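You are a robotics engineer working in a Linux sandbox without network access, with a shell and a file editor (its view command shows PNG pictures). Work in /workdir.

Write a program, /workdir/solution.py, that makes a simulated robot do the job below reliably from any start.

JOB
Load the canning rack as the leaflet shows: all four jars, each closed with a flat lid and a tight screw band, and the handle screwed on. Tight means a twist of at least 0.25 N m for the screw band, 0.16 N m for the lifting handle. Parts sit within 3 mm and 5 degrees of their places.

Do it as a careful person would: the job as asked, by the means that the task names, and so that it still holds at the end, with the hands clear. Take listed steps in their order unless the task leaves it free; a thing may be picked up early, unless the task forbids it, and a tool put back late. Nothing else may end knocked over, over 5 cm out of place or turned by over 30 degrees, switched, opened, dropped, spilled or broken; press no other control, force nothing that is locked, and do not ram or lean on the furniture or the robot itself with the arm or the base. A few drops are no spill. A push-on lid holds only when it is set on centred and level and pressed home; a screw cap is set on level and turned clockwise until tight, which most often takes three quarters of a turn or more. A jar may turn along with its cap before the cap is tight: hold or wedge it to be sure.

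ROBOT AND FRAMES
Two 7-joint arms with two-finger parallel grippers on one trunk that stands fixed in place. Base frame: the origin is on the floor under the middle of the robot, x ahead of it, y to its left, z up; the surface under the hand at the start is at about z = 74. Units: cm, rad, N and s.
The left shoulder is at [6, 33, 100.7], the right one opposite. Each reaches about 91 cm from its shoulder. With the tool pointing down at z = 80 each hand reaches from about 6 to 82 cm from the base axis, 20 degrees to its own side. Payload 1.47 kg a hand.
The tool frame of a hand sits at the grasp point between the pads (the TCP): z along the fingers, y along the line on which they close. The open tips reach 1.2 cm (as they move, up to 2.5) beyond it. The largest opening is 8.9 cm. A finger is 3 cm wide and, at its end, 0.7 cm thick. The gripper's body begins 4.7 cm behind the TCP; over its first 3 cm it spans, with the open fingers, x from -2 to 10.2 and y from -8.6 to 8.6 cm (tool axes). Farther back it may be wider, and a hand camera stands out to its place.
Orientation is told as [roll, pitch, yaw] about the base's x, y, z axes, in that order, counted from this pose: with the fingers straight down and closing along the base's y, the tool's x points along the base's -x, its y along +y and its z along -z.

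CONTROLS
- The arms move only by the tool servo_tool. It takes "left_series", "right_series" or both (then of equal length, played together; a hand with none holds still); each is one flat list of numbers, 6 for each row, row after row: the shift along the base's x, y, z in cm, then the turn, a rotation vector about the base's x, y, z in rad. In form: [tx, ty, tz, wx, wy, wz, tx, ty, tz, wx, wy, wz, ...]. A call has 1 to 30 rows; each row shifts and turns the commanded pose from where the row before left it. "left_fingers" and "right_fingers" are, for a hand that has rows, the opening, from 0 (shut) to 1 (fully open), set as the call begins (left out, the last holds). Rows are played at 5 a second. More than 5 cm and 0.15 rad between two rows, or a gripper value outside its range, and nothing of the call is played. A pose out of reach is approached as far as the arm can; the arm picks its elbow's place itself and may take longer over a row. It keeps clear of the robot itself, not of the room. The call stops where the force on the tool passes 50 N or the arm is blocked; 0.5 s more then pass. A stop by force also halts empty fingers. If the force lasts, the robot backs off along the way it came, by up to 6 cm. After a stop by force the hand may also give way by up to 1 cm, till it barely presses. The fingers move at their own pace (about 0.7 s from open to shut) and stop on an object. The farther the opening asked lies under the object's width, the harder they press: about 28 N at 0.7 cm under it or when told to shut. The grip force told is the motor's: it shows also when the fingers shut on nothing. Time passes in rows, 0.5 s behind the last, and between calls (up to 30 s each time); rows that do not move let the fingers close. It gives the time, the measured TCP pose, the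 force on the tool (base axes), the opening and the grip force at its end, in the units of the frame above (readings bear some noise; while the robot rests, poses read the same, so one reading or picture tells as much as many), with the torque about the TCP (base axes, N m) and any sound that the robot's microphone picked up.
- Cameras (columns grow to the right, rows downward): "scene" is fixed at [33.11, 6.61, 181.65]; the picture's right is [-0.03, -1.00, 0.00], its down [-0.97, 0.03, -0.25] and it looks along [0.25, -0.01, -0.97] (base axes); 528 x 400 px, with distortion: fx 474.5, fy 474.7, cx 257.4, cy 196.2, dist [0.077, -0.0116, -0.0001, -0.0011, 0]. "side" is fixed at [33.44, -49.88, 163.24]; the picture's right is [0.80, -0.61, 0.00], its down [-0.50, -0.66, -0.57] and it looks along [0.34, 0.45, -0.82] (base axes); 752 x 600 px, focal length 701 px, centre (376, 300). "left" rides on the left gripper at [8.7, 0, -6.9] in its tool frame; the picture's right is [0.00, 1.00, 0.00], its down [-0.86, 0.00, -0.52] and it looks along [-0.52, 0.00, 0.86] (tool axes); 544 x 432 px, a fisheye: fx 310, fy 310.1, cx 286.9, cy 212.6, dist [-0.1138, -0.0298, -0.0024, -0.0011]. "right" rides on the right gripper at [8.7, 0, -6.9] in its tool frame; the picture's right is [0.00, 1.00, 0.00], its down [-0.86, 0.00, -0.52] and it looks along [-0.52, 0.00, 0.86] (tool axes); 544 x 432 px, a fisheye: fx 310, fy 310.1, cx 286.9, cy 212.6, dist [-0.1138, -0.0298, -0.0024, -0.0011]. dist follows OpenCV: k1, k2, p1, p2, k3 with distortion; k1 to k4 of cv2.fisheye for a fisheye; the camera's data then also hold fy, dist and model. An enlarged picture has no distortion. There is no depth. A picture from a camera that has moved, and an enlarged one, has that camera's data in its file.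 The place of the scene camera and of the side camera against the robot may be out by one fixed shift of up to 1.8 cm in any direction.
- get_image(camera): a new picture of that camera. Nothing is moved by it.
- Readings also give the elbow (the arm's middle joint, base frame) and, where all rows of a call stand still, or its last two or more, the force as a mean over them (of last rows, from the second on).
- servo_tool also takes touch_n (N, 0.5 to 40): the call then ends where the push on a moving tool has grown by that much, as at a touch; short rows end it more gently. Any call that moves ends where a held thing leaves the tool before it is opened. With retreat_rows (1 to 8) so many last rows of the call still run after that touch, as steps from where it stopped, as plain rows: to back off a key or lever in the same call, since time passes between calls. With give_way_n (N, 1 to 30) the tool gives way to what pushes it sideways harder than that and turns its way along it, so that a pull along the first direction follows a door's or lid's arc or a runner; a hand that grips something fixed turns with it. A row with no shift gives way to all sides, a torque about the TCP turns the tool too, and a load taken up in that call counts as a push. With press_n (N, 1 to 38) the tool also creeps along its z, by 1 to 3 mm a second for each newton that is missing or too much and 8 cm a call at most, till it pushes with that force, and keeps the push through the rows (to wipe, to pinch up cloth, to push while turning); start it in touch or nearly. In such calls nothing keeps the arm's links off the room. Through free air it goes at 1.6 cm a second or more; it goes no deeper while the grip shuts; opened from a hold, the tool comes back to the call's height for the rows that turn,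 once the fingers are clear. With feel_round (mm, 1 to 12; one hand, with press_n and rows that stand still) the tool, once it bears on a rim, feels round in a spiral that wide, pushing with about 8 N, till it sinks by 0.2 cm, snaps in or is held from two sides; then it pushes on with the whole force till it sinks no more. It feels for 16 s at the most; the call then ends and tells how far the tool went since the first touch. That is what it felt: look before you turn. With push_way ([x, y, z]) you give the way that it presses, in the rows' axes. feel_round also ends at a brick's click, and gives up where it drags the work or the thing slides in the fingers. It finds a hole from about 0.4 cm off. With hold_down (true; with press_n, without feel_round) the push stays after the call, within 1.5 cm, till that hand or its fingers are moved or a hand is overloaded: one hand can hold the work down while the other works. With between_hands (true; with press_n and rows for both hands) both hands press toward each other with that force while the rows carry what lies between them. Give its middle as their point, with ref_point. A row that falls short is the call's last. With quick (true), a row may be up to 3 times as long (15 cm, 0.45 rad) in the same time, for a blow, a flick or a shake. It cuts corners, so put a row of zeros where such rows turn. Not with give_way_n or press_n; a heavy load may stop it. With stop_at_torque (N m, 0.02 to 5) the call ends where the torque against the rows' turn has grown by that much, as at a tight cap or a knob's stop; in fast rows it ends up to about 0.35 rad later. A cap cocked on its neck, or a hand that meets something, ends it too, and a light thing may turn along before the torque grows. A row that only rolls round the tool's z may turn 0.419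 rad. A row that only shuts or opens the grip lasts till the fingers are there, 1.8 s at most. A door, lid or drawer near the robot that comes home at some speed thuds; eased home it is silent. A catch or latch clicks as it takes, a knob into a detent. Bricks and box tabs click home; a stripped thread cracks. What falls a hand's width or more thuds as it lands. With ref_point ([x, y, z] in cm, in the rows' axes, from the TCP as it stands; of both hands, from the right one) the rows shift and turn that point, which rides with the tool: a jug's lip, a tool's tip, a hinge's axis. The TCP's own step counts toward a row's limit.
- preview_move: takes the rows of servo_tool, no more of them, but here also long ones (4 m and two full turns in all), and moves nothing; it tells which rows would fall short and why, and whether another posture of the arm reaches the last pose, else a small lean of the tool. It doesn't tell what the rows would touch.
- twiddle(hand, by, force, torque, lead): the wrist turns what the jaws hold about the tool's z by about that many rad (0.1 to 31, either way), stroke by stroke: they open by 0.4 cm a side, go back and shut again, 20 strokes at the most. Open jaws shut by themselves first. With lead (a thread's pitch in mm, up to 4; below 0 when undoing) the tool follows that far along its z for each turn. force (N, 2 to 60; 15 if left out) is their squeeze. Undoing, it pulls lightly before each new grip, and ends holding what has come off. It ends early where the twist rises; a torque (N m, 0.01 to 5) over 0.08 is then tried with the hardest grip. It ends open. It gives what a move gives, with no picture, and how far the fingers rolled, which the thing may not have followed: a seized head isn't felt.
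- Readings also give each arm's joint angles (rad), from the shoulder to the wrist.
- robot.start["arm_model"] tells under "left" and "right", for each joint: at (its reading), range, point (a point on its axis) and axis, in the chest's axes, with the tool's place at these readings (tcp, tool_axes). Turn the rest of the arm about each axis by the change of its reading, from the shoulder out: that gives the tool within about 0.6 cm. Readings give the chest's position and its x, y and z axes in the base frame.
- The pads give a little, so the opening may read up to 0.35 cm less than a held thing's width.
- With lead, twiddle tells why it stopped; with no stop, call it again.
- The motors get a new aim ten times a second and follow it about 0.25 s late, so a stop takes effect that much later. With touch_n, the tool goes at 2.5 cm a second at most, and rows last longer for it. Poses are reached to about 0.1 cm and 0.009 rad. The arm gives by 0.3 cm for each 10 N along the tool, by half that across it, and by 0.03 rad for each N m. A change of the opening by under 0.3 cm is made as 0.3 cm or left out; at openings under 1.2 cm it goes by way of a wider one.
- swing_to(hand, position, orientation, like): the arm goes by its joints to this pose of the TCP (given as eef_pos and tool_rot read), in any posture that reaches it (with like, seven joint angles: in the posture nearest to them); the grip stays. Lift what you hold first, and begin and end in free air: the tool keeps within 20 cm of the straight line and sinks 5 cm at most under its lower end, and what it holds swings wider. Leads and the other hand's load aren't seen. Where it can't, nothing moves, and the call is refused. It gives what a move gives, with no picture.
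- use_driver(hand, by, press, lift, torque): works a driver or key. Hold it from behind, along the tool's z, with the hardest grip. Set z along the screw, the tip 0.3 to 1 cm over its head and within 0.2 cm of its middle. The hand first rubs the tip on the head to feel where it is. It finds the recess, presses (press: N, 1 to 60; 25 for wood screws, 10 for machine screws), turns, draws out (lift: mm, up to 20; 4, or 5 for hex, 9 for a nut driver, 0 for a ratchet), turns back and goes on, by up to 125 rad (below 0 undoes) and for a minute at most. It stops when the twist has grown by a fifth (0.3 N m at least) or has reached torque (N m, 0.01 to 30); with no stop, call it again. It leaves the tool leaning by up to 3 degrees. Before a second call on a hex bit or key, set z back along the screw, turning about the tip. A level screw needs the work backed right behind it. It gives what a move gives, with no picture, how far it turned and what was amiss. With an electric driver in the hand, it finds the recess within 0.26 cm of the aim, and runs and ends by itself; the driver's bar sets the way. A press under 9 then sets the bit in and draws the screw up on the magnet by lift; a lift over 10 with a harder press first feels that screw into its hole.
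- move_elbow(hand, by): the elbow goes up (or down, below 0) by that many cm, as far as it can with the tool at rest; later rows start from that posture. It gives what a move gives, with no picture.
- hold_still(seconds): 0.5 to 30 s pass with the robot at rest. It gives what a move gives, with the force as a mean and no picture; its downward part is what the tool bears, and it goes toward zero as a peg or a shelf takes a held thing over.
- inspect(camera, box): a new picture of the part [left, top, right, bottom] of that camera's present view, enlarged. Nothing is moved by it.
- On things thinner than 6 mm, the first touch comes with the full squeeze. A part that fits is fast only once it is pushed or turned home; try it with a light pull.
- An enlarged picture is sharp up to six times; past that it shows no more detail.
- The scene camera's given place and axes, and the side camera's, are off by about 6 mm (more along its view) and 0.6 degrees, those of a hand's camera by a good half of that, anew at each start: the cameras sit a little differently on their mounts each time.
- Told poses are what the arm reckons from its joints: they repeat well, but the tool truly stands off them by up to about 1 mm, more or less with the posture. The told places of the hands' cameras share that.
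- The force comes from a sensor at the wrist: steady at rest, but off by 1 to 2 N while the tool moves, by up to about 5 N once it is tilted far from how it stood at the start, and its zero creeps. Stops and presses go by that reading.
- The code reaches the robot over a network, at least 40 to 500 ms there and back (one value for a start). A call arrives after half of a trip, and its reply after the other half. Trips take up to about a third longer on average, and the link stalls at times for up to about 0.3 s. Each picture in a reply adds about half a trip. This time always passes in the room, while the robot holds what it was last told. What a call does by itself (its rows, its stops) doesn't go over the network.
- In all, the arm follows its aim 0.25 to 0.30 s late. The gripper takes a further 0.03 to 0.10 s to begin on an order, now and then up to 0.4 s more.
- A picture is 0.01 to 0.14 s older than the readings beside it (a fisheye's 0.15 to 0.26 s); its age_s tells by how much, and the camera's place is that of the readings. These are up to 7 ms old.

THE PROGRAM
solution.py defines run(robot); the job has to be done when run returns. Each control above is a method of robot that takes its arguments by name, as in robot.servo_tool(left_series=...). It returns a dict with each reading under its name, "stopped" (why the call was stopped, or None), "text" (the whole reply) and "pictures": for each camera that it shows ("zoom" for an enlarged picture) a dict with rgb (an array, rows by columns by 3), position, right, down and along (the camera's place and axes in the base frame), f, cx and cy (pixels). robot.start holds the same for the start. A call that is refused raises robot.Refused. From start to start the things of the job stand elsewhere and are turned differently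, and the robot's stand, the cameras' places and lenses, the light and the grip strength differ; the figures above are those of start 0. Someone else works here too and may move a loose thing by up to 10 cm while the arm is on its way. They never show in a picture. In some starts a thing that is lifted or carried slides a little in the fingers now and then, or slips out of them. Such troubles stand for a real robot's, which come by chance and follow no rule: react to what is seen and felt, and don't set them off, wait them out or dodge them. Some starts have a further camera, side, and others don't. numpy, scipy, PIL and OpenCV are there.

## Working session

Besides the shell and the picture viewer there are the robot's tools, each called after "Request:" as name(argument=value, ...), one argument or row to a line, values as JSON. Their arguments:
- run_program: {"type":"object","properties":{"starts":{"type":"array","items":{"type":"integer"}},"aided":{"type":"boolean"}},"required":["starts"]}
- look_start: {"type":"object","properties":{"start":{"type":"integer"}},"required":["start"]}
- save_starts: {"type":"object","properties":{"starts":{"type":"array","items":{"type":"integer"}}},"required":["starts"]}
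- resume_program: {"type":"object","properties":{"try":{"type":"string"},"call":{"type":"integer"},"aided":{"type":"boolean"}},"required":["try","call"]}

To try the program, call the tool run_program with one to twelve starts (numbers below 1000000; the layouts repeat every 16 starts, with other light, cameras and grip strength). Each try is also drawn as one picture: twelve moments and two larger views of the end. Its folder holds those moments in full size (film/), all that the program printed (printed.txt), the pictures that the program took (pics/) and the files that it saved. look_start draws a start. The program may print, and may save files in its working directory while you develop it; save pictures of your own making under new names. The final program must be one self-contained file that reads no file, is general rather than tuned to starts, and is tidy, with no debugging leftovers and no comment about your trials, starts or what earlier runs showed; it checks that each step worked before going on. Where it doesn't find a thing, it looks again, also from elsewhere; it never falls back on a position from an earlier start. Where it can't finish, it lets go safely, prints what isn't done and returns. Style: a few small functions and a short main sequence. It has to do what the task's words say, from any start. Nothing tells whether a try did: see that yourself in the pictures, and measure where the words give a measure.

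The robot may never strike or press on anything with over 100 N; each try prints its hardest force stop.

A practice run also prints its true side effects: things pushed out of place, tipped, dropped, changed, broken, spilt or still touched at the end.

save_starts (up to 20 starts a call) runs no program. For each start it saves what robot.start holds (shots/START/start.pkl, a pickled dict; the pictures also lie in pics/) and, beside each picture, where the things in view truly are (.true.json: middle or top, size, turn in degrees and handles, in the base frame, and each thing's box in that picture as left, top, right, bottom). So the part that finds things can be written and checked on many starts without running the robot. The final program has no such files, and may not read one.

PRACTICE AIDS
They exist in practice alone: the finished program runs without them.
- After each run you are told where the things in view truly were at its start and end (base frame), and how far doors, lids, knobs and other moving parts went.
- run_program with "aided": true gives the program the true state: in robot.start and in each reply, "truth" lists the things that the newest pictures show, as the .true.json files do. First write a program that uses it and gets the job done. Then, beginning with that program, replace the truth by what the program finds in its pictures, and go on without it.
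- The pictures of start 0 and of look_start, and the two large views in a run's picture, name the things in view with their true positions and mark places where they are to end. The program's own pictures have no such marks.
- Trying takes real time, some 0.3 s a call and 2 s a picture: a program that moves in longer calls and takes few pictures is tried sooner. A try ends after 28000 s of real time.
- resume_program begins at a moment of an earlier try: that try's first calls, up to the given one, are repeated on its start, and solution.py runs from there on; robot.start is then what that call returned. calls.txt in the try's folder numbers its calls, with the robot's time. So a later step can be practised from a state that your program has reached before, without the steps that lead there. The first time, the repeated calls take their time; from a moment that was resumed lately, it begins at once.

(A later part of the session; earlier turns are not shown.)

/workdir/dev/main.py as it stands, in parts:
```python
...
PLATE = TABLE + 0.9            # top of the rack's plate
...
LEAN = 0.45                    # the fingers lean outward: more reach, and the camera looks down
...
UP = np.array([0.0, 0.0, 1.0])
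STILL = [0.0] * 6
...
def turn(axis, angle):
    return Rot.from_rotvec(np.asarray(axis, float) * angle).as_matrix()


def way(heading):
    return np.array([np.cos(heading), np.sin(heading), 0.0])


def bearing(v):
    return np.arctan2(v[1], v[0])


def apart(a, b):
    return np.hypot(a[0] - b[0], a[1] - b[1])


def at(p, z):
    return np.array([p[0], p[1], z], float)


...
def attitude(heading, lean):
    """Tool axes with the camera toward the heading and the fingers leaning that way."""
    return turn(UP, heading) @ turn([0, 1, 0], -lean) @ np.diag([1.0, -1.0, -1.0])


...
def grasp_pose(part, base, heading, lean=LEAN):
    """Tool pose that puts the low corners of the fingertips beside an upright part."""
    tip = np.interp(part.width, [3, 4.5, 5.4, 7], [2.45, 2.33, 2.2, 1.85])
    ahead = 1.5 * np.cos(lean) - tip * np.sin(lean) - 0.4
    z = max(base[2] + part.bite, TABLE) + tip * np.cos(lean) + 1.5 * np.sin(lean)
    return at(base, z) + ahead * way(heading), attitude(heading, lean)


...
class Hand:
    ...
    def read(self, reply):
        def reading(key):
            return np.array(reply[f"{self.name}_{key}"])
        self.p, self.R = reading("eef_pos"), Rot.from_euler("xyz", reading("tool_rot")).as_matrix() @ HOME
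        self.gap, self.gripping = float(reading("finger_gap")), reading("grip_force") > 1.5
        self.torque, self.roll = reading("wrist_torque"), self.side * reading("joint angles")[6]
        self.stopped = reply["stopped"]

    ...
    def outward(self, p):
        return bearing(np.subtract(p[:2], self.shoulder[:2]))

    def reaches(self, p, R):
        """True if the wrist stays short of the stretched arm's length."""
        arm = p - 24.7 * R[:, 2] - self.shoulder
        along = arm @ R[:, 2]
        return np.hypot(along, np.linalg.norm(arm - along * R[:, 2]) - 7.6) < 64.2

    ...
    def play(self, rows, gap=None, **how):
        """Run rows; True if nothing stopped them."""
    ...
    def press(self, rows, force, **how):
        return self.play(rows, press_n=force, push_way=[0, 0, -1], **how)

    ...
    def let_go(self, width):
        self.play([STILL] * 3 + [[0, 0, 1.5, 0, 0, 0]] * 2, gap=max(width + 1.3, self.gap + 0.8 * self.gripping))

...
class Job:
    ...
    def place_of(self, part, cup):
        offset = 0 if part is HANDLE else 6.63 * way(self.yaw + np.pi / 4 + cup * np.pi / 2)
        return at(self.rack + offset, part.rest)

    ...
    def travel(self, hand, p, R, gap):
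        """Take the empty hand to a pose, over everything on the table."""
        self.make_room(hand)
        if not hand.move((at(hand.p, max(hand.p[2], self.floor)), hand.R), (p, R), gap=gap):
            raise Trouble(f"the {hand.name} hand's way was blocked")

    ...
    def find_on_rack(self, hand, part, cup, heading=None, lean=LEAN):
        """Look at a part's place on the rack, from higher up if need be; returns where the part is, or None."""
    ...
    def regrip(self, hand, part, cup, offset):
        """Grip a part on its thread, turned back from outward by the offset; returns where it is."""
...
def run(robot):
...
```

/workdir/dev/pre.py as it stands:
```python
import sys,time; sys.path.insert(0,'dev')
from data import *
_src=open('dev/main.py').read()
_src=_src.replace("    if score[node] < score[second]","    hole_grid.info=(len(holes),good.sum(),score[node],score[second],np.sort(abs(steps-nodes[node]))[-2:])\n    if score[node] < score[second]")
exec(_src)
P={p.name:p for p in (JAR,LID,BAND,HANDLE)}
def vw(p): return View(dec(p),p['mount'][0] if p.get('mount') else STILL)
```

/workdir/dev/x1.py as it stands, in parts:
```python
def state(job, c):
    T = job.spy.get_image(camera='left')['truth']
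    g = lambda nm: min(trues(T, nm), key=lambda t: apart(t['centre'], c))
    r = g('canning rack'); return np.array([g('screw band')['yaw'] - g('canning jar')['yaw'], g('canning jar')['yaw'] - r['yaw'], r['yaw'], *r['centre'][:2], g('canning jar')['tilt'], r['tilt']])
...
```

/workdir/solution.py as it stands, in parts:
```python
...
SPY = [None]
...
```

View /workdir/runs/039_start83/film.png

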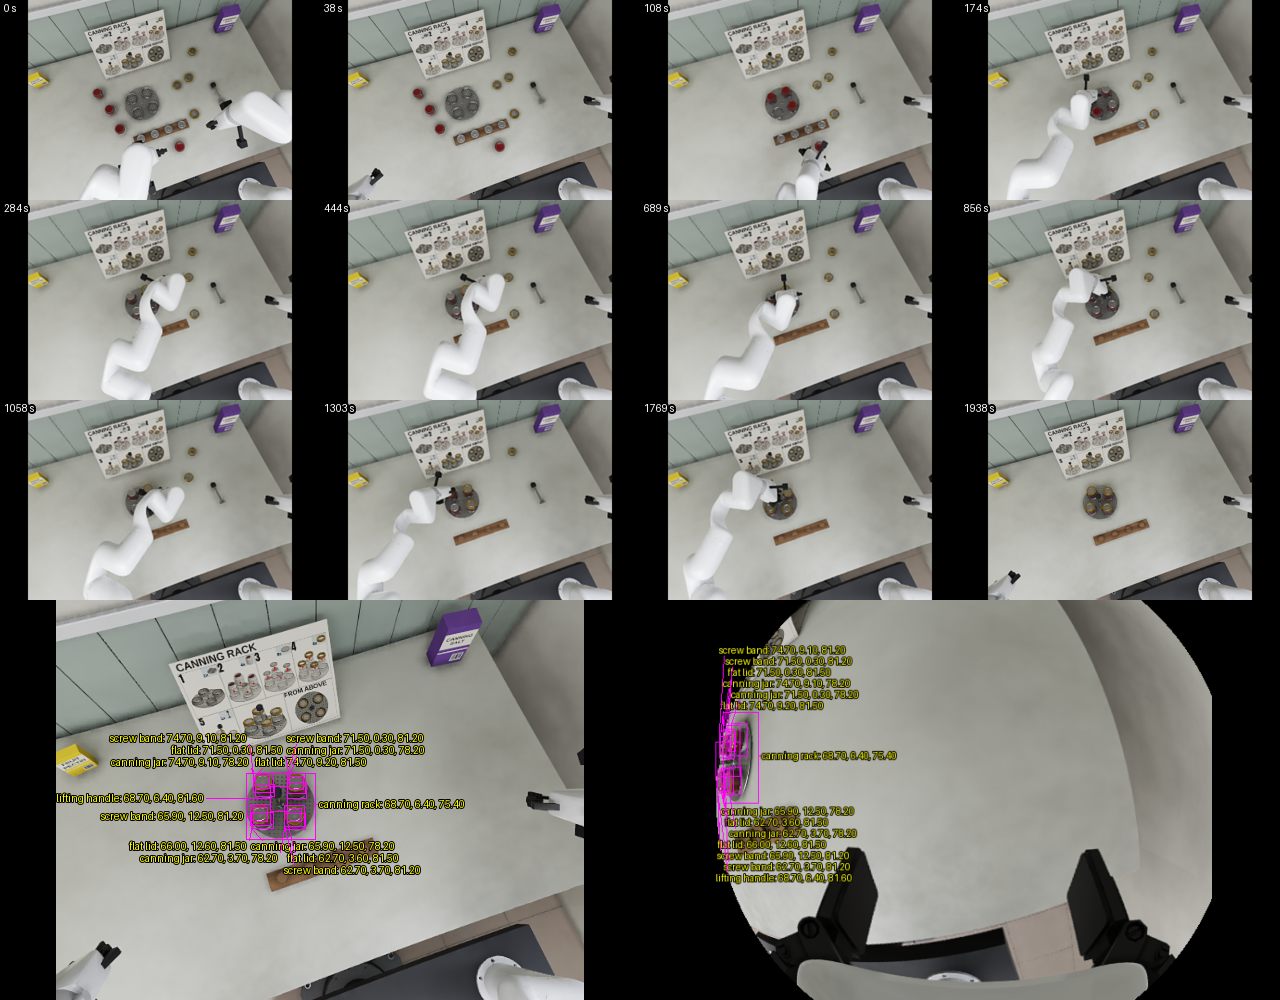

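```bash
cd /workdir; cp dev/main.py dev/main_039.py
cat > dev/x3.py <<'EOF'

def wedge_pose(hand, part, base, ideal, tilt):
    def merit(option):
        heading, side = option
        hinge = -side * way(heading)
        p, _ = grasp_pose(part, base, heading)
        ok = all(hand.reaches(p + 2 * side * way(heading + np.pi / 2) + UP, turn(hinge, tilt + 0.06) @ attitude(heading + end, LEAN)) for end in (0.3, -0.35))
        return np.cos(heading + side * np.pi / 2 - ideal) - 9 * (not ok) - 0.1 * abs(heading - hand.outward(base))
    return max([(hand.outward(base) + offset, side) for offset in np.linspace(-1, 1, 21) for side in (1, -1)], key=merit)

def twist2(self, hand, part, cup, aim, tilt, skew, force):
    base = self.place_of(part, cup)
    heading, side = wedge_pose(hand, part, base, bearing(base - self.rack) + skew, tilt)
    toward = side * way(heading + np.pi / 2)
    hinge = np.cross(UP, toward)
    tipped = turn(hinge, tilt) @ attitude(heading + 0.1, LEAN)
    self.travel(hand, at(base, self.floor + 2), tipped, part.wide)
    hand.play([STILL] * 3)
    zero, twists = hand.torque, [0.0]
    pivot = at(self.regrip(hand, part, cup, heading - hand.outward(base) + 0.25), PLATE + 1.0) + 2.65 * toward
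    T0 = SPY[0].truth; z0 = hand.p[2]
    hand.press([STILL] * 3 + [np.r_[0, 0, 0, hinge * tilt / 7]] * 7, force, ref_point=(pivot - hand.p).tolist())
    while len(twists) < 9 and max(twists) < aim and not hand.stopped:
        more = 0.005 * (0 < tilt < 0.33)
        tilt += 2 * more
        axis = turn(hinge, tilt) @ UP
        row = np.r_[more * np.cross(hinge, hand.p - pivot), more * hinge - 0.035 * axis]
        hand.press([row, row, STILL, STILL], force)
        twists.append((hand.torque - zero) @ axis)
    hand.press([np.r_[0, 0, 0, -hinge * tilt / 6]] * 6 + [STILL] * 2, 5, ref_point=(pivot - hand.p).tolist())
    dz = hand.p[2] - z0
    hand.let_go(part.width)
    self.find_on_rack(hand, part, cup)
    T1 = SPY[0].truth
    def g(T, name):
        c = [t for t in T if t['name'] == name]
        return min(c, key=lambda t: apart(t['centre'], base)) if c else dict(yaw=np.nan, centre=[np.nan]*3, tilt=np.nan)
    W = lambda a: (a + 180) % 360 - 180
    ch = [W(g(T1, n)['yaw'] - g(T0, n)['yaw']) for n in ('screw band', 'canning jar', 'canning rack')]
    print(f'cup {cup} {hand.name[0]} skew {skew:.1f} F{force} got {W(np.degrees(bearing(toward) - bearing(base - self.rack))):4.0f} off {heading - hand.outward(base):4.1f} band{ch[0]:4.0f} jar{ch[1]:4.0f} rack{ch[2]:3.0f} mv {apart(g(T1,"canning rack")["centre"], g(T0,"canning rack")["centre"]):.1f} dz{dz:5.2f} tilt {g(T1,"canning jar")["tilt"]} max {max(twists):.2f} |', *[f'{100*t:.0f}' for t in twists[1:]])
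    return max(twists)
EOF
cat > dev/resume2.py <<'EOF'
# usage: resume2.py run call extra.py 'body'
import sys,subprocess
subprocess.run([sys.executable,'dev/resume.py',sys.argv[1],sys.argv[2],sys.argv[4]],check=True)
open('solution.py','a').write(open(sys.argv[3]).read())
EOF
grep -n ">> .* install  HANDLE" runs/039_start88/trace.txt runs/039_start83/trace.txt runs/039_start64/trace.txt
python3 dev/resume2.py 039_start88 546 dev/x3.py '    for force in 9, 6:
        for skew in 0.0, 0.6, 1.2:
            for cup in range(4):
                twist2(job, job.nearest_hand(job.place_of(BAND, cup)), BAND, cup, 0.36, 0.28, skew, force)'; tail -50 solution.py | head -14
```

```text
runs/039_start88/trace.txt:846:>> 546 install  HANDLE 0
runs/039_start83/trace.txt:1215:>> 831 install  HANDLE 0
runs/039_start64/trace.txt:677:>> 429 install  HANDLE 0
    for force in 9, 6:
        for skew in 0.0, 0.6, 1.2:
            for cup in range(4):
                twist2(job, job.nearest_hand(job.place_of(BAND, cup)), BAND, cup, 0.36, 0.28, skew, force)
class R2:
    def __init__(s,r):
        s.r=r; s.Refused=r.Refused; s.start=dict(r.hold_still(seconds=0.5)); s.start['arm_model']={'left': {'point': [[6.0, 33.0, 0.0], [6.0, 33.0, 0.0], [0.1, 37.91, 28.28], [4.7, 35.76, 29.61], [36.21, 20.3, 28.6], [36.21, 20.3, 28.6], [43.0, 16.88, 18.9]]}, 'right': {'point': [[6.0, -33.0, 0.0], [6.0, -33.0, 0.0], [0.33, -43.02, 26.94], [4.24, -40.08, 28.86], [31.24, -17.9, 32.35], [31.24, -17.9, 32.35], [36.96, -12.87, 22.66]]}}; s.start['pictures']={'scene':0}
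    def __getattr__(s,n): return getattr(s.r,n)
def run(robot): session(R2(robot),body)

def wedge_pose(hand, part, base, ideal, tilt):
    def merit(option):
        heading, side = option
        hinge = -side * way(heading)
```

Request:
resume_program(
  try="039_start88",
  call=546,
  aided=true,
)

```text
start 88: the program ran to its end; ended at 1908 s after 479 calls; force stops 0; side effects: none; picture: runs/040_start88/film.png
truly, at the start (base frame, cm): canning rack middle [69.6, -6.1, 75.4], turned -82.0 degrees; canning jar middle [65.8, 10.9, 77.3], turned 148.0 degrees; flat lid middle [52.5, -2.7, 76.2], turned -92.0 degrees; canning jar middle [56.1, 23.0, 77.3], turned -11.0 degrees; flat lid middle [52.2, -10.7, 76.2], turned -92.0 degrees; canning jar middle [86.2, 20.6, 77.3], turned -97.0 degrees; flat lid middle [51.9, -18.7, 76.2], turned -92.0 degrees; canning jar middle [76.0, 18.3, 77.3], turned -29.0 degrees; flat lid middle [51.6, -26.7, 76.2], turned -92.0 degrees; screw band middle [76.4, -23.4, 74.7], turned 144.0 degrees; screw band middle [87.1, -41.2, 74.7], turned 59.0 degrees; screw band middle [42.6, -8.0, 74.7], turned 75.0 degrees; screw band middle [59.0, -35.3, 74.7], turned 86.0 degrees; lifting handle middle [67.7, -27.8, 75.7], turned -104.0 degrees; lid stand middle [52.0, -14.7, 75.0], turned -92.0 degrees
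truly, at the end (base frame, cm): canning rack middle [70.1, -7.3, 75.4], turned -100.0 degrees; canning jar middle [64.8, -11.0, 78.2], turned 36.0 degrees; flat lid middle [74.0, -12.8, 81.5], turned -180.0 degrees; canning jar middle [66.3, -1.9, 78.2], turned -30.0 degrees; flat lid middle [64.9, -11.0, 81.5], turned 153.0 degrees; canning jar middle [75.5, -3.4, 78.2], turned 76.0 degrees; flat lid middle [66.3, -1.9, 81.5], turned -96.0 degrees; canning jar middle [74.0, -12.8, 78.2], turned -124.0 degrees; flat lid middle [75.5, -3.5, 81.5], turned 108.0 degrees; screw band middle [64.8, -11.0, 81.2], turned -37.0 degrees; screw band middle [74.0, -12.8, 81.2], turned -91.0 degrees; screw band middle [66.3, -1.9, 81.2], turned -30.0 degrees; screw band middle [75.5, -3.4, 81.2], turned -151.0 degrees; lifting handle middle [67.7, -27.8, 75.7], turned -104.0 degrees
3 | 20 24 18 20 22 19 21 33
cup 3 r skew 0.0 F9 got   -4 off  0.3 band -18 jar -17 rack -1 mv 0.2 dz-0.66 tilt 0 max 0.30 | 18 17 8 22 30 20 11 1
cup 0 r skew 0.6 F9 got   61 off -0.3 band  -2 jar  -1 rack  1 mv 0.3 dz-0.93 tilt 0 max 0.41 | 25 27 28 24 9 27 35 41
cup 1 r skew 0.6 F9 got   29 off  0.7 band -20 jar -19 rack  0 mv 0.0 dz-0.94 tilt 0 max 0.27 | 4 3 2 26 27 22 16 14
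cup 2 r skew 0.6 F9 got   39 off -0.6 band -10 jar -10 rack -1 mv 0.1 dz-0.94 tilt 0 max 0.30 | 4 14 24 24 26 30 14 -2
cup 3 r skew 0.6 F9 got   15 off  0.6 band -11 jar -10 rack -1 mv 0.3 dz-0.76 tilt 0 max 0.31 | -1 9 24 31 31 16 18 21
cup 0 r skew 1.2 F9 got   77 off  0.0 band -11 jar -11 rack  0 mv 0.1 dz-0.85 tilt 0 max 0.22 | 20 22 22 14 13 9 7 -5
cup 1 r skew 1.2 F9 got   49 off  1.0 band  -2 jar  -2 rack  0 mv 0.2 dz-0.98 tilt 0 max 0.28 | 17 10 13 24 25 28 23 15
cup 2 r skew 1.2 F9 got   74 off  0.0 band -14 jar -14 rack  0 mv 0.0 dz-0.58 tilt 0 max 0.28 | 2 14 11 7 19 27 28 28
cup 3 r skew 1.2 F9 got   19 off  0.6 band  -4 jar  -4 rack -1 mv 0.9 dz-0.91 tilt 0 max 0.37 | 14 13 12 29 25 37
cup 0 r skew 0.0 F6 got   65 off -0.2 band -13 jar -13 rack  0 mv 0.0 dz-0.32 tilt 0 max 0.34 | 3 30 34 32 26 19 17 15
cup 1 r skew 0.0 F6 got   -1 off  0.1 band -21 jar -21 rack -2 mv 0.4 dz-0.50 tilt 0 max 0.26 | 2 21 21 21 26 4 4 10
cup 2 r skew 0.0 F6 got   21 off -1.0 band -15 jar -15 rack  0 mv 0.1 dz-0.37 tilt 0 max 0.15 | 14 11 7 14 15 -1 6 13
cup 3 r skew 0.0 F6 got   -5 off  0.2 band -34 jar -34 rack -1 mv 0.2 dz-0.38 tilt 0 max 0.36 | 20 8 1 16 36 26 4 4
cup 0 r skew 0.6 F6 got   64 off -0.3 band -22 jar -22 rack  0 mv 0.1 dz-0.36 tilt 0 max 0.32 | 4 16 28 31 11 7 19 32
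cup 1 r skew 0.6 F6 got   29 off  0.6 band  -4 jar  -5 rack  0 mv 0.0 dz-0.46 tilt 0 max 0.37 | 18 18 7 24 37
cup 2 r skew 0.6 F6 got   38 off -0.7 band  -4 jar  -4 rack  0 mv 0.1 dz-0.51 tilt 0 max 0.36 | 12 26 36 27 23 17 14 29
cup 3 r skew 0.6 F6 got   18 off  0.6 band -24 jar -25 rack  0 mv 0.0 dz 0.03 tilt 0 max 0.18 | -3 12 7 18 5 2 3 1
cup 0 r skew 1.2 F6 got   74 off -0.1 band -20 jar -19 rack  0 mv 0.0 dz-0.39 tilt 0 max 0.34 | 16 23 8 6 15 31 34 26
cup 1 r skew 1.2 F6 got   52 off  1.0 band -35 jar -34 rack  0 mv 0.1 dz-0.30 tilt 0 max 0.27 | 17 1 -0 27 25 26 7 0
cup 2 r skew 1.2 F6 got   75 off -0.1 band -13 jar -13 rack  2 mv 0.4 dz-0.60 tilt 0 max 0.26 | 26 20 19 17 8 25 14 6
cup 3 r skew 1.2 F6 got   15 off  0.6 band -25 jar -25 rack  0 mv 0.0 dz 0.01 tilt 0 max 0.27 | 9 5 13 19 27 7 6 2
DONE 475
```

```bash
cd /workdir; cat runs/040_start88/printed.txt | head -5
python3 - <<'EOF'
s=open('dev/x3.py').read()
s=s.replace("tilt, skew, force):","tilt, skew, force, push=0, grow=0.005):")
s=s.replace("zero, twists = hand.torque, [0.0]","zero, twists = hand.torque, [0.0]\n    FF = lambda: np.array(SPY[0].state[hand.name + '_ft_force']); f0 = FF(); lat = []")
s=s.replace("more = 0.005 * (0","more = grow * (0")
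s=s.replace("        hand.press([row, row, STILL, STILL], force)\n","        lat.append(-(FF() - f0) @ toward)\n        if push: row[:3] += toward * np.clip(0.02 * (push - lat[-1]), -0.05, 0.08)\n        hand.press([row, row, STILL, STILL], force)\n")
s=s.replace("for t in twists[1:]])","for t in twists[1:]], '|', *[f'{t:.0f}' for t in lat])")
s=s.replace("F{force} got","F{force} P{push} T{tilt:.2f} got")
open('dev/x3.py','w').write(s)
EOF
python3 dev/resume2.py 039_start88 546 dev/x3.py '    for force, push, tilt, grow in (9, 4, 0.28, 0.005), (7, 4, 0.28, 0.005), (9, 5, 0.26, 0.0), (9, 0, 0.28, 0.005):
        for skew in 0.4, 0.9:
            for cup in range(4):
                twist2(job, job.nearest_hand(job.place_of(BAND, cup)), BAND, cup, 0.36, tilt, skew, force, push, grow)'
```

```text
cup 0 r skew 0.0 F9 got   49 off -0.3 band  -1 jar  -1 rack  2 mv 0.3 dz-0.98 tilt 0 max 0.35 | 22 12 11 28 35 32 32 31
cup 1 r skew 0.0 F9 got   -3 off  0.2 band  -7 jar  -6 rack -3 mv 0.5 dz-0.88 tilt 0 max 0.30 | 21 24 30 20 20 16 19 29
cup 2 r skew 0.0 F9 got   14 off -1.0 band  -3 jar  -3 rack -3 mv 0.4 dz-0.87 tilt 0 max 0.33 | 20 24 18 20 22 19 21 33
cup 3 r skew 0.0 F9 got   -4 off  0.3 band -18 jar -17 rack -1 mv 0.2 dz-0.66 tilt 0 max 0.30 | 18 17 8 22 30 20 11 1
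cup 0 r skew 0.6 F9 got   61 off -0.3 band  -2 jar  -1 rack  1 mv 0.3 dz-0.93 tilt 0 max 0.41 | 25 27 28 24 9 27 35 41
```

Request:
resume_program(
  try="039_start88",
  call=546,
  aided=true,
)

```text
start 88: the program ran to its end; ended at 2154 s after 627 calls; force stops 0; side effects: none; picture: runs/041_start88/film.png
truly, at the start (base frame, cm): canning rack middle [69.6, -6.1, 75.4], turned -82.0 degrees; canning jar middle [65.8, 10.9, 77.3], turned 148.0 degrees; flat lid middle [52.5, -2.7, 76.2], turned -92.0 degrees; canning jar middle [56.1, 23.0, 77.3], turned -11.0 degrees; flat lid middle [52.2, -10.7, 76.2], turned -92.0 degrees; canning jar middle [86.2, 20.6, 77.3], turned -97.0 degrees; flat lid middle [51.9, -18.7, 76.2], turned -92.0 degrees; canning jar middle [76.0, 18.3, 77.3], turned -29.0 degrees; flat lid middle [51.6, -26.7, 76.2], turned -92.0 degrees; screw band middle [76.4, -23.4, 74.7], turned 144.0 degrees; screw band middle [87.1, -41.2, 74.7], turned 59.0 degrees; screw band middle [42.6, -8.0, 74.7], turned 75.0 degrees; screw band middle [59.0, -35.3, 74.7], turned 86.0 degrees; lifting handle middle [67.7, -27.8, 75.7], turned -104.0 degrees; lid stand middle [52.0, -14.7, 75.0], turned -92.0 degrees
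truly, at the end (base frame, cm): canning rack middle [72.0, -7.8, 75.4], turned -100.0 degrees; canning jar middle [66.5, -11.6, 78.2], turned -41.0 degrees; flat lid middle [75.7, -13.2, 81.5], turned -118.0 degrees; canning jar middle [68.0, -2.3, 78.2], turned -36.0 degrees; flat lid middle [66.5, -11.7, 81.5], turned 76.0 degrees; canning jar middle [77.3, -3.9, 78.2], turned 72.0 degrees; flat lid middle [68.0, -2.3, 81.5], turned -102.0 degrees; canning jar middle [75.7, -13.2, 78.2], turned -62.0 degrees; flat lid middle [77.3, -4.0, 81.5], turned 104.0 degrees; screw band middle [66.5, -11.6, 81.2], turned -115.0 degrees; screw band middle [75.7, -13.2, 81.2], turned -30.0 degrees; screw band middle [68.0, -2.3, 81.2], turned -36.0 degrees; screw band middle [77.3, -3.9, 81.2], turned -155.0 degrees; lifting handle middle [67.7, -27.8, 75.7], turned -104.0 degrees
0.34 | 2 17 19 11 1 7 28 34 | 5 5 5 5 4 4 4 4
cup 3 r skew 0.9 F7 P4 T0.33 got    6 off  0.5 band  -5 jar  -5 rack -2 mv 0.4 dz-0.78 tilt 0 max 0.31 | 19 31 27 30 21 18 16 8 | 6 4 4 4 5 5 4 5
cup 0 r skew 0.4 F9 P5 T0.26 got   56 off -0.3 band -15 jar -15 rack  0 mv 0.0 dz-0.52 tilt 0 max 0.38 | 1 9 16 18 31 33 38 | 3 3 3 4 5 6 6
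cup 1 r skew 0.4 F9 P5 T0.26 got   16 off  0.5 band -22 jar -22 rack -1 mv 0.2 dz-0.53 tilt 0 max 0.34 | 12 16 5 3 9 24 31 34 | 2 4 4 3 3 4 5 6
cup 2 r skew 0.4 F9 P5 T0.26 got   32 off -0.7 band -26 jar -25 rack  0 mv 0.1 dz-0.38 tilt 0 max 0.34 | 24 23 14 3 9 24 34 31 | 1 1 3 5 3 3 5 3
cup 3 r skew 0.4 F9 P5 T0.26 got    7 off  0.5 band -17 jar -17 rack -1 mv 0.1 dz-0.64 tilt 0 max 0.36 | 10 12 4 7 2 10 25 36 | 7 5 6 6 4 3 4 3
cup 0 r skew 0.9 F9 P5 T0.26 got   58 off -0.3 band  -5 jar  -5 rack  0 mv 0.1 dz-0.80 tilt 0 max 0.42 | 21 29 28 27 21 17 25 42 | 5 4 5 6 5 6 6 7
cup 1 r skew 0.9 F9 P5 T0.26 got   46 off  1.0 band -19 jar -18 rack  0 mv 0.0 dz-0.64 tilt 0 max 0.33 | 11 1 -1 8 20 17 16 33 | 3 4 3 3 3 4 5 6
cup 2 r skew 0.9 F9 P5 T0.26 got   54 off -0.3 band -26 jar -26 rack  0 mv 0.0 dz-0.34 tilt 0 max 0.36 | 12 24 21 1 3 9 34 36 | 4 4 4 4 5 4 5 4
cup 3 r skew 0.9 F9 P5 T0.26 got    8 off  0.5 band  -2 jar  -2 rack  0 mv 0.1 dz-0.88 tilt 0 max 0.28 | 2 25 28 28 27 25 19 23 | 6 6 5 5 6 5 5 5
cup 0 r skew 0.4 F9 P0 T0.33 got   64 off -0.2 band -17 jar -17 rack  0 mv 0.0 dz-0.70 tilt 0 max 0.45 | 3 10 26 28 26 24 33 45 | 4 3 3 3 4 5 5 5
cup 1 r skew 0.4 F9 P0 T0.31 got   18 off  0.5 band  -5 jar  -4 rack  0 mv 0.0 dz-0.44 tilt 0 max 0.37 | 13 26 37 | 2 2 4
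cup 2 r skew 0.4 F9 P0 T0.33 got   27 off -0.8 band -19 jar -19 rack -1 mv 0.0 dz-0.76 tilt 0 max 0.35 | 20 15 -1 10 34 35 30 29 | 5 3 5 1 1 1 2 3
cup 3 r skew 0.4 F9 P0 T0.33 got   11 off  0.5 band  -1 jar  -1 rack -2 mv 0.9 dz-0.91 tilt 0 max 0.30 | 7 15 25 30 27 27 17 5 | 7 6 6 4 6 6 5 5
cup 0 r skew 0.9 F9 P0 T0.33 got   67 off -0.2 band   0 jar   0 rack  1 mv 0.2 dz-0.89 tilt 0 max 0.33 | 12 13 29 30 33 33 32 28 | 6 5 4 4 5 6 6 7
cup 1 r skew 0.9 F9 P0 T0.33 got   47 off  1.0 band -17 jar -17 rack  0 mv 0.0 dz-0.74 tilt 0 max 0.24 | 20 12 1 3 24 23 14 23 | 5 4 4 4 2 1 3 3
cup 2 r skew 0.9 F9 P0 T0.33 got   57 off -0.3 band  -1 jar  -1 rack  1 mv 0.1 dz-0.95 tilt 0 max 0.38 | 23 29 24 22 22 11 30 38 | 4 3 3 5 5 7 5 4
cup 3 r skew 0.9 F9 P0 T0.33 got   12 off  0.5 band   0 jar  -1 rack -2 mv 0.7 dz-0.81 tilt 0 max 0.28 | 8 14 19 28 18 28 22 7 | 7 6 6 4 6 5 4 5
DONE 623
```

```bash
cd /workdir; cat runs/041_start88/printed.txt
```

```text
cup 0 r skew 0.4 F9 P4 T0.33 got   47 off -0.3 band  -3 jar  -2 rack  0 mv 0.1 dz-0.69 tilt 0 max 0.38 | 21 13 10 27 38 | 4 4 4 5 5
cup 1 r skew 0.4 F9 P4 T0.33 got   20 off  0.6 band  -5 jar  -5 rack  0 mv 0.1 dz-0.95 tilt 0 max 0.30 | 16 23 30 27 16 14 15 28 | 2 4 4 5 5 5 5 3
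cup 2 r skew 0.4 F9 P4 T0.33 got   27 off -0.7 band -12 jar -12 rack  0 mv 0.1 dz-0.90 tilt 0 max 0.20 | 11 12 13 7 20 13 4 -4 | 5 2 5 5 5 6 5 3
cup 3 r skew 0.4 F9 P4 T0.33 got    4 off  0.5 band  -7 jar  -7 rack -2 mv 0.2 dz-0.88 tilt 0 max 0.34 | 34 27 27 21 10 18 27 33 | 6 5 6 6 6 8 3 3
cup 0 r skew 0.9 F9 P4 T0.33 got   56 off -0.3 band  -5 jar  -4 rack  0 mv 0.1 dz-0.94 tilt 0 max 0.44 | 21 18 17 17 8 30 44 | 5 5 5 6 6 5 6
cup 1 r skew 0.9 F9 P4 T0.33 got   44 off  1.0 band -20 jar -21 rack  0 mv 0.0 dz-0.84 tilt 0 max 0.29 | 10 -0 1 11 7 15 17 29 | 4 2 2 1 3 4 3 4
cup 2 r skew 0.9 F9 P4 T0.33 got   58 off -0.2 band -14 jar -14 rack  0 mv 0.0 dz-0.82 tilt 0 max 0.39 | 19 30 25 24 11 13 26 39 | 2 3 4 5 5 5 3 3
cup 3 r skew 0.9 F9 P4 T0.33 got    6 off  0.5 band  -2 jar  -1 rack  0 mv 0.5 dz-0.85 tilt 0 max 0.30 | 9 24 28 24 25 21 8 30 | 6 6 5 4 6 5 3 3
cup 0 r skew 0.4 F7 P4 T0.33 got   57 off -0.3 band -22 jar -21 rack -1 mv 0.2 dz-0.42 tilt 0 max 0.38 | 21 22 10 3 12 31 38 | 4 4 5 4 2 3 4
cup 1 r skew 0.4 F7 P4 T0.30 got   16 off  0.5 band  -1 jar  -1 rack  0 mv 0.0 dz-0.30 tilt 0 max 0.37 | 27 37 | 3 3
cup 2 r skew 0.4 F7 P4 T0.33 got   32 off -0.7 band -22 jar -20 rack  1 mv 0.4 dz-0.76 tilt 0 max 0.30 | 19 19 7 -0 13 30 30 30 | 3 3 4 4 2 3 4 4
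cup 3 r skew 0.4 F7 P4 T0.33 got    6 off  0.5 band -22 jar -21 rack  0 mv 0.2 dz-0.57 tilt 0 max 0.31 | 1 19 22 21 11 1 16 31 | 6 5 5 5 6 3 2 3
cup 0 r skew 0.9 F7 P4 T0.33 got   57 off -0.3 band  -9 jar  -8 rack  1 mv 0.1 dz-0.63 tilt 0 max 0.28 | 23 27 28 16 9 14 15 16 | 4 5 5 5 5 4 5 5
cup 1 r skew 0.9 F7 P4 T0.33 got   44 off  1.0 band  -3 jar  -3 rack  0 mv 0.2 dz-0.79 tilt 0 max 0.29 | 7 17 29 24 26 15 18 12 | 4 4 5 5 6 6 4 2
cup 2 r skew 0.9 F7 P4 T0.33 got   56 off -0.2 band -17 jar -17 rack  0 mv 0.0 dz-0.57 tilt 0 max 0.34 | 2 17 19 11 1 7 28 34 | 5 5 5 5 4 4 4 4
cup 3 r skew 0.9 F7 P4 T0.33 got    6 off  0.5 band  -5 jar  -5 rack -2 mv 0.4 dz-0.78 tilt 0 max 0.31 | 19 31 27 30 21 18 16 8 | 6 4 4 4 5 5 4 5
cup 0 r skew 0.4 F9 P5 T0.26 got   56 off -0.3 band -15 jar -15 rack  0 mv 0.0 dz-0.52 tilt 0 max 0.38 | 1 9 16 18 31 33 38 | 3 3 3 4 5 6 6
cup 1 r skew 0.4 F9 P5 T0.26 got   16 off  0.5 band -22 jar -22 rack -1 mv 0.2 dz-0.53 tilt 0 max 0.34 | 12 16 5 3 9 24 31 34 | 2 4 4 3 3 4 5 6
cup 2 r skew 0.4 F9 P5 T0.26 got   32 off -0.7 band -26 jar -25 rack  0 mv 0.1 dz-0.38 tilt 0 max 0.34 | 24 23 14 3 9 24 34 31 | 1 1 3 5 3 3 5 3
cup 3 r skew 0.4 F9 P5 T0.26 got    7 off  0.5 band -17 jar -17 rack -1 mv 0.1 dz-0.64 tilt 0 max 0.36 | 10 12 4 7 2 10 25 36 | 7 5 6 6 4 3 4 3
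cup 0 r skew 0.9 F9 P5 T0.26 got   58 off -0.3 band  -5 jar  -5 rack  0 mv 0.1 dz-0.80 tilt 0 max 0.42 | 21 29 28 27 21 17 25 42 | 5 4 5 6 5 6 6 7
cup 1 r skew 0.9 F9 P5 T0.26 got   46 off  1.0 band -19 jar -18 rack  0 mv 0.0 dz-0.64 tilt 0 max 0.33 | 11 1 -1 8 20 17 16 33 | 3 4 3 3 3 4 5 6
cup 2 r skew 0.9 F9 P5 T0.26 got   54 off -0.3 band -26 jar -26 rack  0 mv 0.0 dz-0.34 tilt 0 max 0.36 | 12 24 21 1 3 9 34 36 | 4 4 4 4 5 4 5 4
cup 3 r skew 0.9 F9 P5 T0.26 got    8 off  0.5 band  -2 jar  -2 rack  0 mv 0.1 dz-0.88 tilt 0 max 0.28 | 2 25 28 28 27 25 19 23 | 6 6 5 5 6 5 5 5
cup 0 r skew 0.4 F9 P0 T0.33 got   64 off -0.2 band -17 jar -17 rack  0 mv 0.0 dz-0.70 tilt 0 max 0.45 | 3 10 26 28 26 24 33 45 | 4 3 3 3 4 5 5 5
cup 1 r skew 0.4 F9 P0 T0.31 got   18 off  0.5 band  -5 jar  -4 rack  0 mv 0.0 dz-0.44 tilt 0 max 0.37 | 13 26 37 | 2 2 4
cup 2 r skew 0.4 F9 P0 T0.33 got   27 off -0.8 band -19 jar -19 rack -1 mv 0.0 dz-0.76 tilt 0 max 0.35 | 20 15 -1 10 34 35 30 29 | 5 3 5 1 1 1 2 3
cup 3 r skew 0.4 F9 P0 T0.33 got   11 off  0.5 band  -1 jar  -1 rack -2 mv 0.9 dz-0.91 tilt 0 max 0.30 | 7 15 25 30 27 27 17 5 | 7 6 6 4 6 6 5 5
cup 0 r skew 0.9 F9 P0 T0.33 got   67 off -0.2 band   0 jar   0 rack  1 mv 0.2 dz-0.89 tilt 0 max 0.33 | 12 13 29 30 33 33 32 28 | 6 5 4 4 5 6 6 7
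cup 1 r skew 0.9 F9 P0 T0.33 got   47 off  1.0 band -17 jar -17 rack  0 mv 0.0 dz-0.74 tilt 0 max 0.24 | 20 12 1 3 24 23 14 23 | 5 4 4 4 2 1 3 3
cup 2 r skew 0.9 F9 P0 T0.33 got   57 off -0.3 band  -1 jar  -1 rack  1 mv 0.1 dz-0.95 tilt 0 max 0.38 | 23 29 24 22 22 11 30 38 | 4 3 3 5 5 7 5 4
cup 3 r skew 0.9 F9 P0 T0.33 got   12 off  0.5 band   0 jar  -1 rack -2 mv 0.7 dz-0.81 tilt 0 max 0.28 | 8 14 19 28 18 28 22 7 | 7 6 6 4 6 5 4 5
DONE 623
```

```bash
cd /workdir; python3 dev/resume2.py 039_start88 546 dev/x3.py '    for force, push, tilt, grow in (9, 5, 0.24, 0.0), (7, 5, 0.26, 0.0), (7, 6, 0.24, 0.0), (9, 5, 0.26, 0.0), (8, 5, 0.22, 0.0):
        for skew in 0.4, 0.9:
            for cup in range(4):
                twist2(job, job.nearest_hand(job.place_of(BAND, cup)), BAND, cup, 0.36, tilt, skew, force, push, grow)'
```

```text
(no output)
```

Request:
resume_program(
  try="039_start88",
  call=546,
  aided=true,
)

```text
start 88: the program ran to its end; ended at 2428 s after 794 calls; force stops 0; side effects: none; picture: runs/042_start88/film.png
truly, at the start (base frame, cm): canning rack middle [69.6, -6.1, 75.4], turned -82.0 degrees; canning jar middle [65.8, 10.9, 77.3], turned 148.0 degrees; flat lid middle [52.5, -2.7, 76.2], turned -92.0 degrees; canning jar middle [56.1, 23.0, 77.3], turned -11.0 degrees; flat lid middle [52.2, -10.7, 76.2], turned -92.0 degrees; canning jar middle [86.2, 20.6, 77.3], turned -97.0 degrees; flat lid middle [51.9, -18.7, 76.2], turned -92.0 degrees; canning jar middle [76.0, 18.3, 77.3], turned -29.0 degrees; flat lid middle [51.6, -26.7, 76.2], turned -92.0 degrees; screw band middle [76.4, -23.4, 74.7], turned 144.0 degrees; screw band middle [87.1, -41.2, 74.7], turned 59.0 degrees; screw band middle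 [42.6, -8.0, 74.7], turned 75.0 degrees; screw band middle [59.0, -35.3, 74.7], turned 86.0 degrees; lifting handle middle [67.7, -27.8, 75.7], turned -104.0 degrees; lid stand middle [52.0, -14.7, 75.0], turned -92.0 degrees
truly, at the end (base frame, cm): canning rack middle [70.7, -7.6, 75.4], turned -106.0 degrees; canning jar middle [64.8, -10.9, 78.2], turned -180.0 degrees; flat lid middle [73.9, -13.5, 81.5], turned 117.0 degrees; canning jar middle [67.4, -1.8, 78.2], turned 178.0 degrees; flat lid middle [64.8, -10.9, 81.5], turned -63.0 degrees; canning jar middle [76.5, -4.4, 78.2], turned -90.0 degrees; flat lid middle [67.5, -1.8, 81.5], turned 113.0 degrees; canning jar middle [73.9, -13.5, 78.2], turned 174.0 degrees; flat lid middle [76.5, -4.3, 81.5], turned -58.0 degrees; screw band middle [64.8, -10.9, 81.2], turned 107.0 degrees; screw band middle [73.9, -13.5, 81.2], turned -155.0 degrees; screw band middle [67.4, -1.8, 81.2], turned 178.0 degrees; screw band middle [76.5, -4.4, 81.2], turned 44.0 degrees; lifting handle middle [67.7, -27.8, 75.7], turned -104.0 degrees
k  0 mv 0.0 dz-0.17 tilt 0 max 0.33 | 1 12 23 15 6 2 8 33 | 3 3 4 5 6 5 5 5
cup 3 r skew 0.9 F7 P6 T0.24 got   20 off  0.6 band -34 jar -34 rack -3 mv 0.8 dz-0.09 tilt 0 max 0.28 | 8 1 4 9 26 28 21 5 | 6 6 5 4 5 5 3 4
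cup 0 r skew 0.4 F9 P5 T0.26 got   69 off -0.2 band -24 jar -23 rack  0 mv 0.0 dz-0.61 tilt 0 max 0.33 | 5 5 14 29 33 28 26 28 | 6 4 3 5 5 5 5 6
cup 1 r skew 0.4 F9 P5 T0.26 got   19 off  0.4 band -23 jar -23 rack -2 mv 0.2 dz-0.42 tilt 0 max 0.36 | 2 20 19 2 4 10 34 36 | 2 4 4 4 4 4 4 5
cup 2 r skew 0.4 F9 P5 T0.26 got   30 off -0.9 band -25 jar -25 rack -1 mv 0.2 dz-0.40 tilt 0 max 0.35 | 22 17 2 4 19 33 35 26 | 3 3 4 4 4 5 4 4
cup 3 r skew 0.4 F9 P5 T0.26 got   15 off  0.5 band -13 jar -13 rack  0 mv 0.0 dz-0.36 tilt 0 max 0.37 | 0 1 14 30 37 | 6 4 4 5 5
cup 0 r skew 0.9 F9 P5 T0.26 got   72 off -0.2 band -23 jar -23 rack  0 mv 0.0 dz-0.56 tilt 0 max 0.34 | 5 2 14 24 32 33 34 26 | 5 5 3 4 4 5 5 6
cup 1 r skew 0.9 F9 P5 T0.26 got   43 off  0.8 band -23 jar -23 rack  0 mv 0.0 dz-0.45 tilt 0 max 0.41 | 12 5 26 20 5 3 12 41 | 2 4 4 5 5 4 3 4
cup 2 r skew 0.9 F9 P5 T0.26 got   58 off -0.4 band -21 jar -21 rack  0 mv 0.0 dz-0.51 tilt 0 max 0.36 | -1 12 22 14 5 4 12 36 | 5 4 4 4 5 4 4 5
cup 3 r skew 0.9 F9 P5 T0.26 got   21 off  0.6 band -21 jar -21 rack  1 mv 0.3 dz-0.18 tilt 0 max 0.38 | 28 23 6 6 18 38 | 5 4 5 4 3 4
cup 0 r skew 0.4 F8 P5 T0.22 got   65 off -0.3 band -33 jar -32 rack  0 mv 0.0 dz-0.18 tilt 0 max 0.17 | 4 1 8 14 17 14 9 9 | 3 4 4 4 4 6 5 5
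cup 1 r skew 0.4 F8 P5 T0.22 got   21 off  0.4 band -24 jar -24 rack -1 mv 0.2 dz-0.31 tilt 0 max 0.22 | 6 2 3 7 5 12 21 22 | 1 3 3 3 3 4 4 5
cup 2 r skew 0.4 F8 P5 T0.22 got   30 off -0.9 band -31 jar -31 rack  0 mv 0.1 dz-0.06 tilt 0 max 0.24 | 13 6 1 6 11 17 24 5 | 1 3 3 4 4 6 4 5
cup 3 r skew 0.4 F8 P5 T0.22 got   16 off  0.5 band -27 jar -26 rack -1 mv 0.2 dz-0.31 tilt 0 max 0.30 | 12 -0 -2 5 24 30 25 23 | 6 4 4 5 4 4 3 4
cup 0 r skew 0.9 F8 P5 T0.22 got   67 off -0.3 band -30 jar -30 rack  0 mv 0.0 dz-0.11 tilt 0 max 0.21 | 6 17 21 20 8 8 14 17 | 4 4 5 5 5 5 5 5
cup 1 r skew 0.9 F8 P5 T0.22 got   44 off  0.8 band -22 jar -21 rack  0 mv 0.0 dz-0.42 tilt 0 max 0.23 | 8 4 -0 7 9 13 8 23 | 1 3 3 3 4 3 6 4
cup 2 r skew 0.9 F8 P5 T0.22 got   59 off -0.4 band -34 jar -34 rack  0 mv 0.0 dz-0.20 tilt 0 max 0.23 | 2 8 19 23 12 5 7 14 | 2 2 3 3 4 4 4 4
cup 3 r skew 0.9 F8 P5 T0.22 got   22 off  0.6 band -23 jar -23 rack  1 mv 0.0 dz-0.12 tilt 0 max 0.37 | 12 8 5 2 7 22 37 | 7 6 5 4 4 4 4
DONE 790
```

```bash
cd /workdir; head -24 runs/042_start88/printed.txt
```

```text
cup 0 r skew 0.4 F9 P5 T0.24 got   47 off -0.3 band -15 jar -15 rack  0 mv 0.0 dz-0.53 tilt 0 max 0.30 | 14 18 16 16 20 29 30 11 | 4 5 4 5 6 5 7 5
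cup 1 r skew 0.4 F9 P5 T0.24 got   19 off  0.6 band -27 jar -27 rack  0 mv 0.1 dz-0.31 tilt 0 max 0.22 | 8 13 3 6 5 12 16 22 | 2 3 5 4 4 5 5 4
cup 2 r skew 0.4 F9 P5 T0.24 got   27 off -0.7 band -34 jar -33 rack  0 mv 0.0 dz-0.15 tilt 0 max 0.24 | 7 -1 0 4 15 24 14 0 | 2 3 3 3 4 4 4 5
cup 3 r skew 0.4 F9 P5 T0.24 got    9 off  0.6 band  -7 jar  -6 rack -1 mv 0.2 dz-0.97 tilt 0 max 0.31 | 10 19 26 25 31 19 19 9 | 6 5 5 5 6 4 6 5
cup 0 r skew 0.9 F9 P5 T0.24 got   55 off -0.3 band -17 jar -16 rack  0 mv 0.0 dz-0.59 tilt 0 max 0.32 | 4 9 10 15 23 31 32 32 | 3 3 4 4 5 5 5 6
cup 1 r skew 0.9 F9 P5 T0.24 got   43 off  1.0 band -21 jar -22 rack  0 mv 0.0 dz-0.56 tilt 0 max 0.31 | 5 -2 1 3 5 8 26 31 | 3 3 3 3 2 3 5 4
cup 2 r skew 0.9 F9 P5 T0.24 got   58 off -0.2 band -17 jar -16 rack  0 mv 0.1 dz-0.66 tilt 0 max 0.30 | 13 26 24 24 20 15 14 30 | 3 3 4 4 4 5 5 6
cup 3 r skew 0.9 F9 P5 T0.24 got    9 off  0.6 band -20 jar -20 rack  1 mv 0.1 dz-0.53 tilt 0 max 0.33 | 15 9 9 25 5 5 12 33 | 7 6 6 5 5 5 4 5
cup 0 r skew 0.4 F7 P5 T0.26 got   54 off -0.3 band -28 jar -28 rack  0 mv 0.1 dz-0.20 tilt 0 max 0.24 | 12 4 1 8 13 23 24 4 | 5 4 5 5 5 5 5 6
cup 1 r skew 0.4 F7 P5 T0.26 got   19 off  0.6 band -21 jar -22 rack -1 mv 0.1 dz-0.22 tilt 0 max 0.29 | 11 6 16 4 -0 8 17 29 | 4 4 3 5 4 4 5 5
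cup 2 r skew 0.4 F7 P5 T0.26 got   28 off -0.7 band -24 jar -24 rack -1 mv 0.2 dz-0.35 tilt 0 max 0.29 | 10 2 3 11 25 29 29 26 | 4 3 3 3 4 4 5 5
cup 3 r skew 0.4 F7 P5 T0.26 got   11 off  0.6 band  -3 jar  -3 rack  0 mv 0.2 dz-0.66 tilt 0 max 0.30 | 12 9 28 30 30 24 20 12 | 7 6 5 6 5 6 4 5
cup 0 r skew 0.9 F7 P5 T0.26 got   56 off -0.3 band -14 jar -14 rack -1 mv 0.0 dz-0.39 tilt 0 max 0.36 | -1 10 16 10 25 32 36 | 3 2 4 4 4 4 5
cup 1 r skew 0.9 F7 P5 T0.26 got   45 off  1.0 band -22 jar -22 rack  1 mv 0.1 dz-0.33 tilt 0 max 0.28 | 13 1 20 28 6 1 4 28 | 4 4 3 5 6 4 3 4
cup 2 r skew 0.9 F7 P5 T0.26 got   59 off -0.2 band -18 jar -18 rack  0 mv 0.0 dz-0.41 tilt 0 max 0.44 | 4 0 8 20 15 15 35 44 | 4 4 4 3 3 5 5 5
cup 3 r skew 0.9 F7 P5 T0.26 got    5 off  0.5 band  -5 jar  -5 rack -1 mv 0.2 dz-0.71 tilt 0 max 0.27 | 5 22 27 23 17 17 9 3 | 6 6 5 5 4 5 5 5
cup 0 r skew 0.4 F7 P6 T0.24 got   57 off -0.3 band -30 jar -29 rack  0 mv 0.1 dz-0.09 tilt 0 max 0.25 | 25 13 4 2 14 20 23 12 | 4 4 5 6 5 6 6 6
cup 1 r skew 0.4 F7 P6 T0.24 got   17 off  0.5 band -29 jar -29 rack -2 mv 0.4 dz-0.11 tilt 0 max 0.31 | 7 11 3 3 9 10 18 31 | 2 3 4 4 5 5 5 5
cup 2 r skew 0.4 F7 P6 T0.24 got   27 off -0.8 band -33 jar -33 rack -1 mv 0.3 dz-0.01 tilt 0 max 0.28 | 19 -2 -0 5 18 28 28 5 | 3 3 4 4 5 6 5 5
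cup 3 r skew 0.4 F7 P6 T0.24 got   16 off  0.6 band -21 jar -20 rack -2 mv 0.4 dz-0.05 tilt 0 max 0.37 | -0 1 8 30 37 | 6 5 5 5 5
cup 0 r skew 0.9 F7 P6 T0.24 got   61 off -0.3 band -18 jar -18 rack  0 mv 0.2 dz-0.37 tilt 0 max 0.28 | 2 7 17 18 21 4 28 28 | 3 3 4 5 5 6 5 6
cup 1 r skew 0.9 F7 P6 T0.24 got   44 off  0.9 band -20 jar -20 rack  0 mv 0.1 dz-0.35 tilt 0 max 0.27 | 6 1 6 15 20 17 9 27 | 3 3 3 4 4 6 6 5
cup 2 r skew 0.9 F7 P6 T0.24 got   59 off -0.3 band -36 jar -35 rack  0 mv 0.0 dz-0.17 tilt 0 max 0.33 | 1 12 23 15 6 2 8 33 | 3 3 4 5 6 5 5 5
cup 3 r skew 0.9 F7 P6 T0.24 got   20 off  0.6 band -34 jar -34 rack -3 mv 0.8 dz-0.09 tilt 0 max 0.28 | 8 1 4 9 26 28 21 5 | 6 6 5 4 5 5 3 4
```

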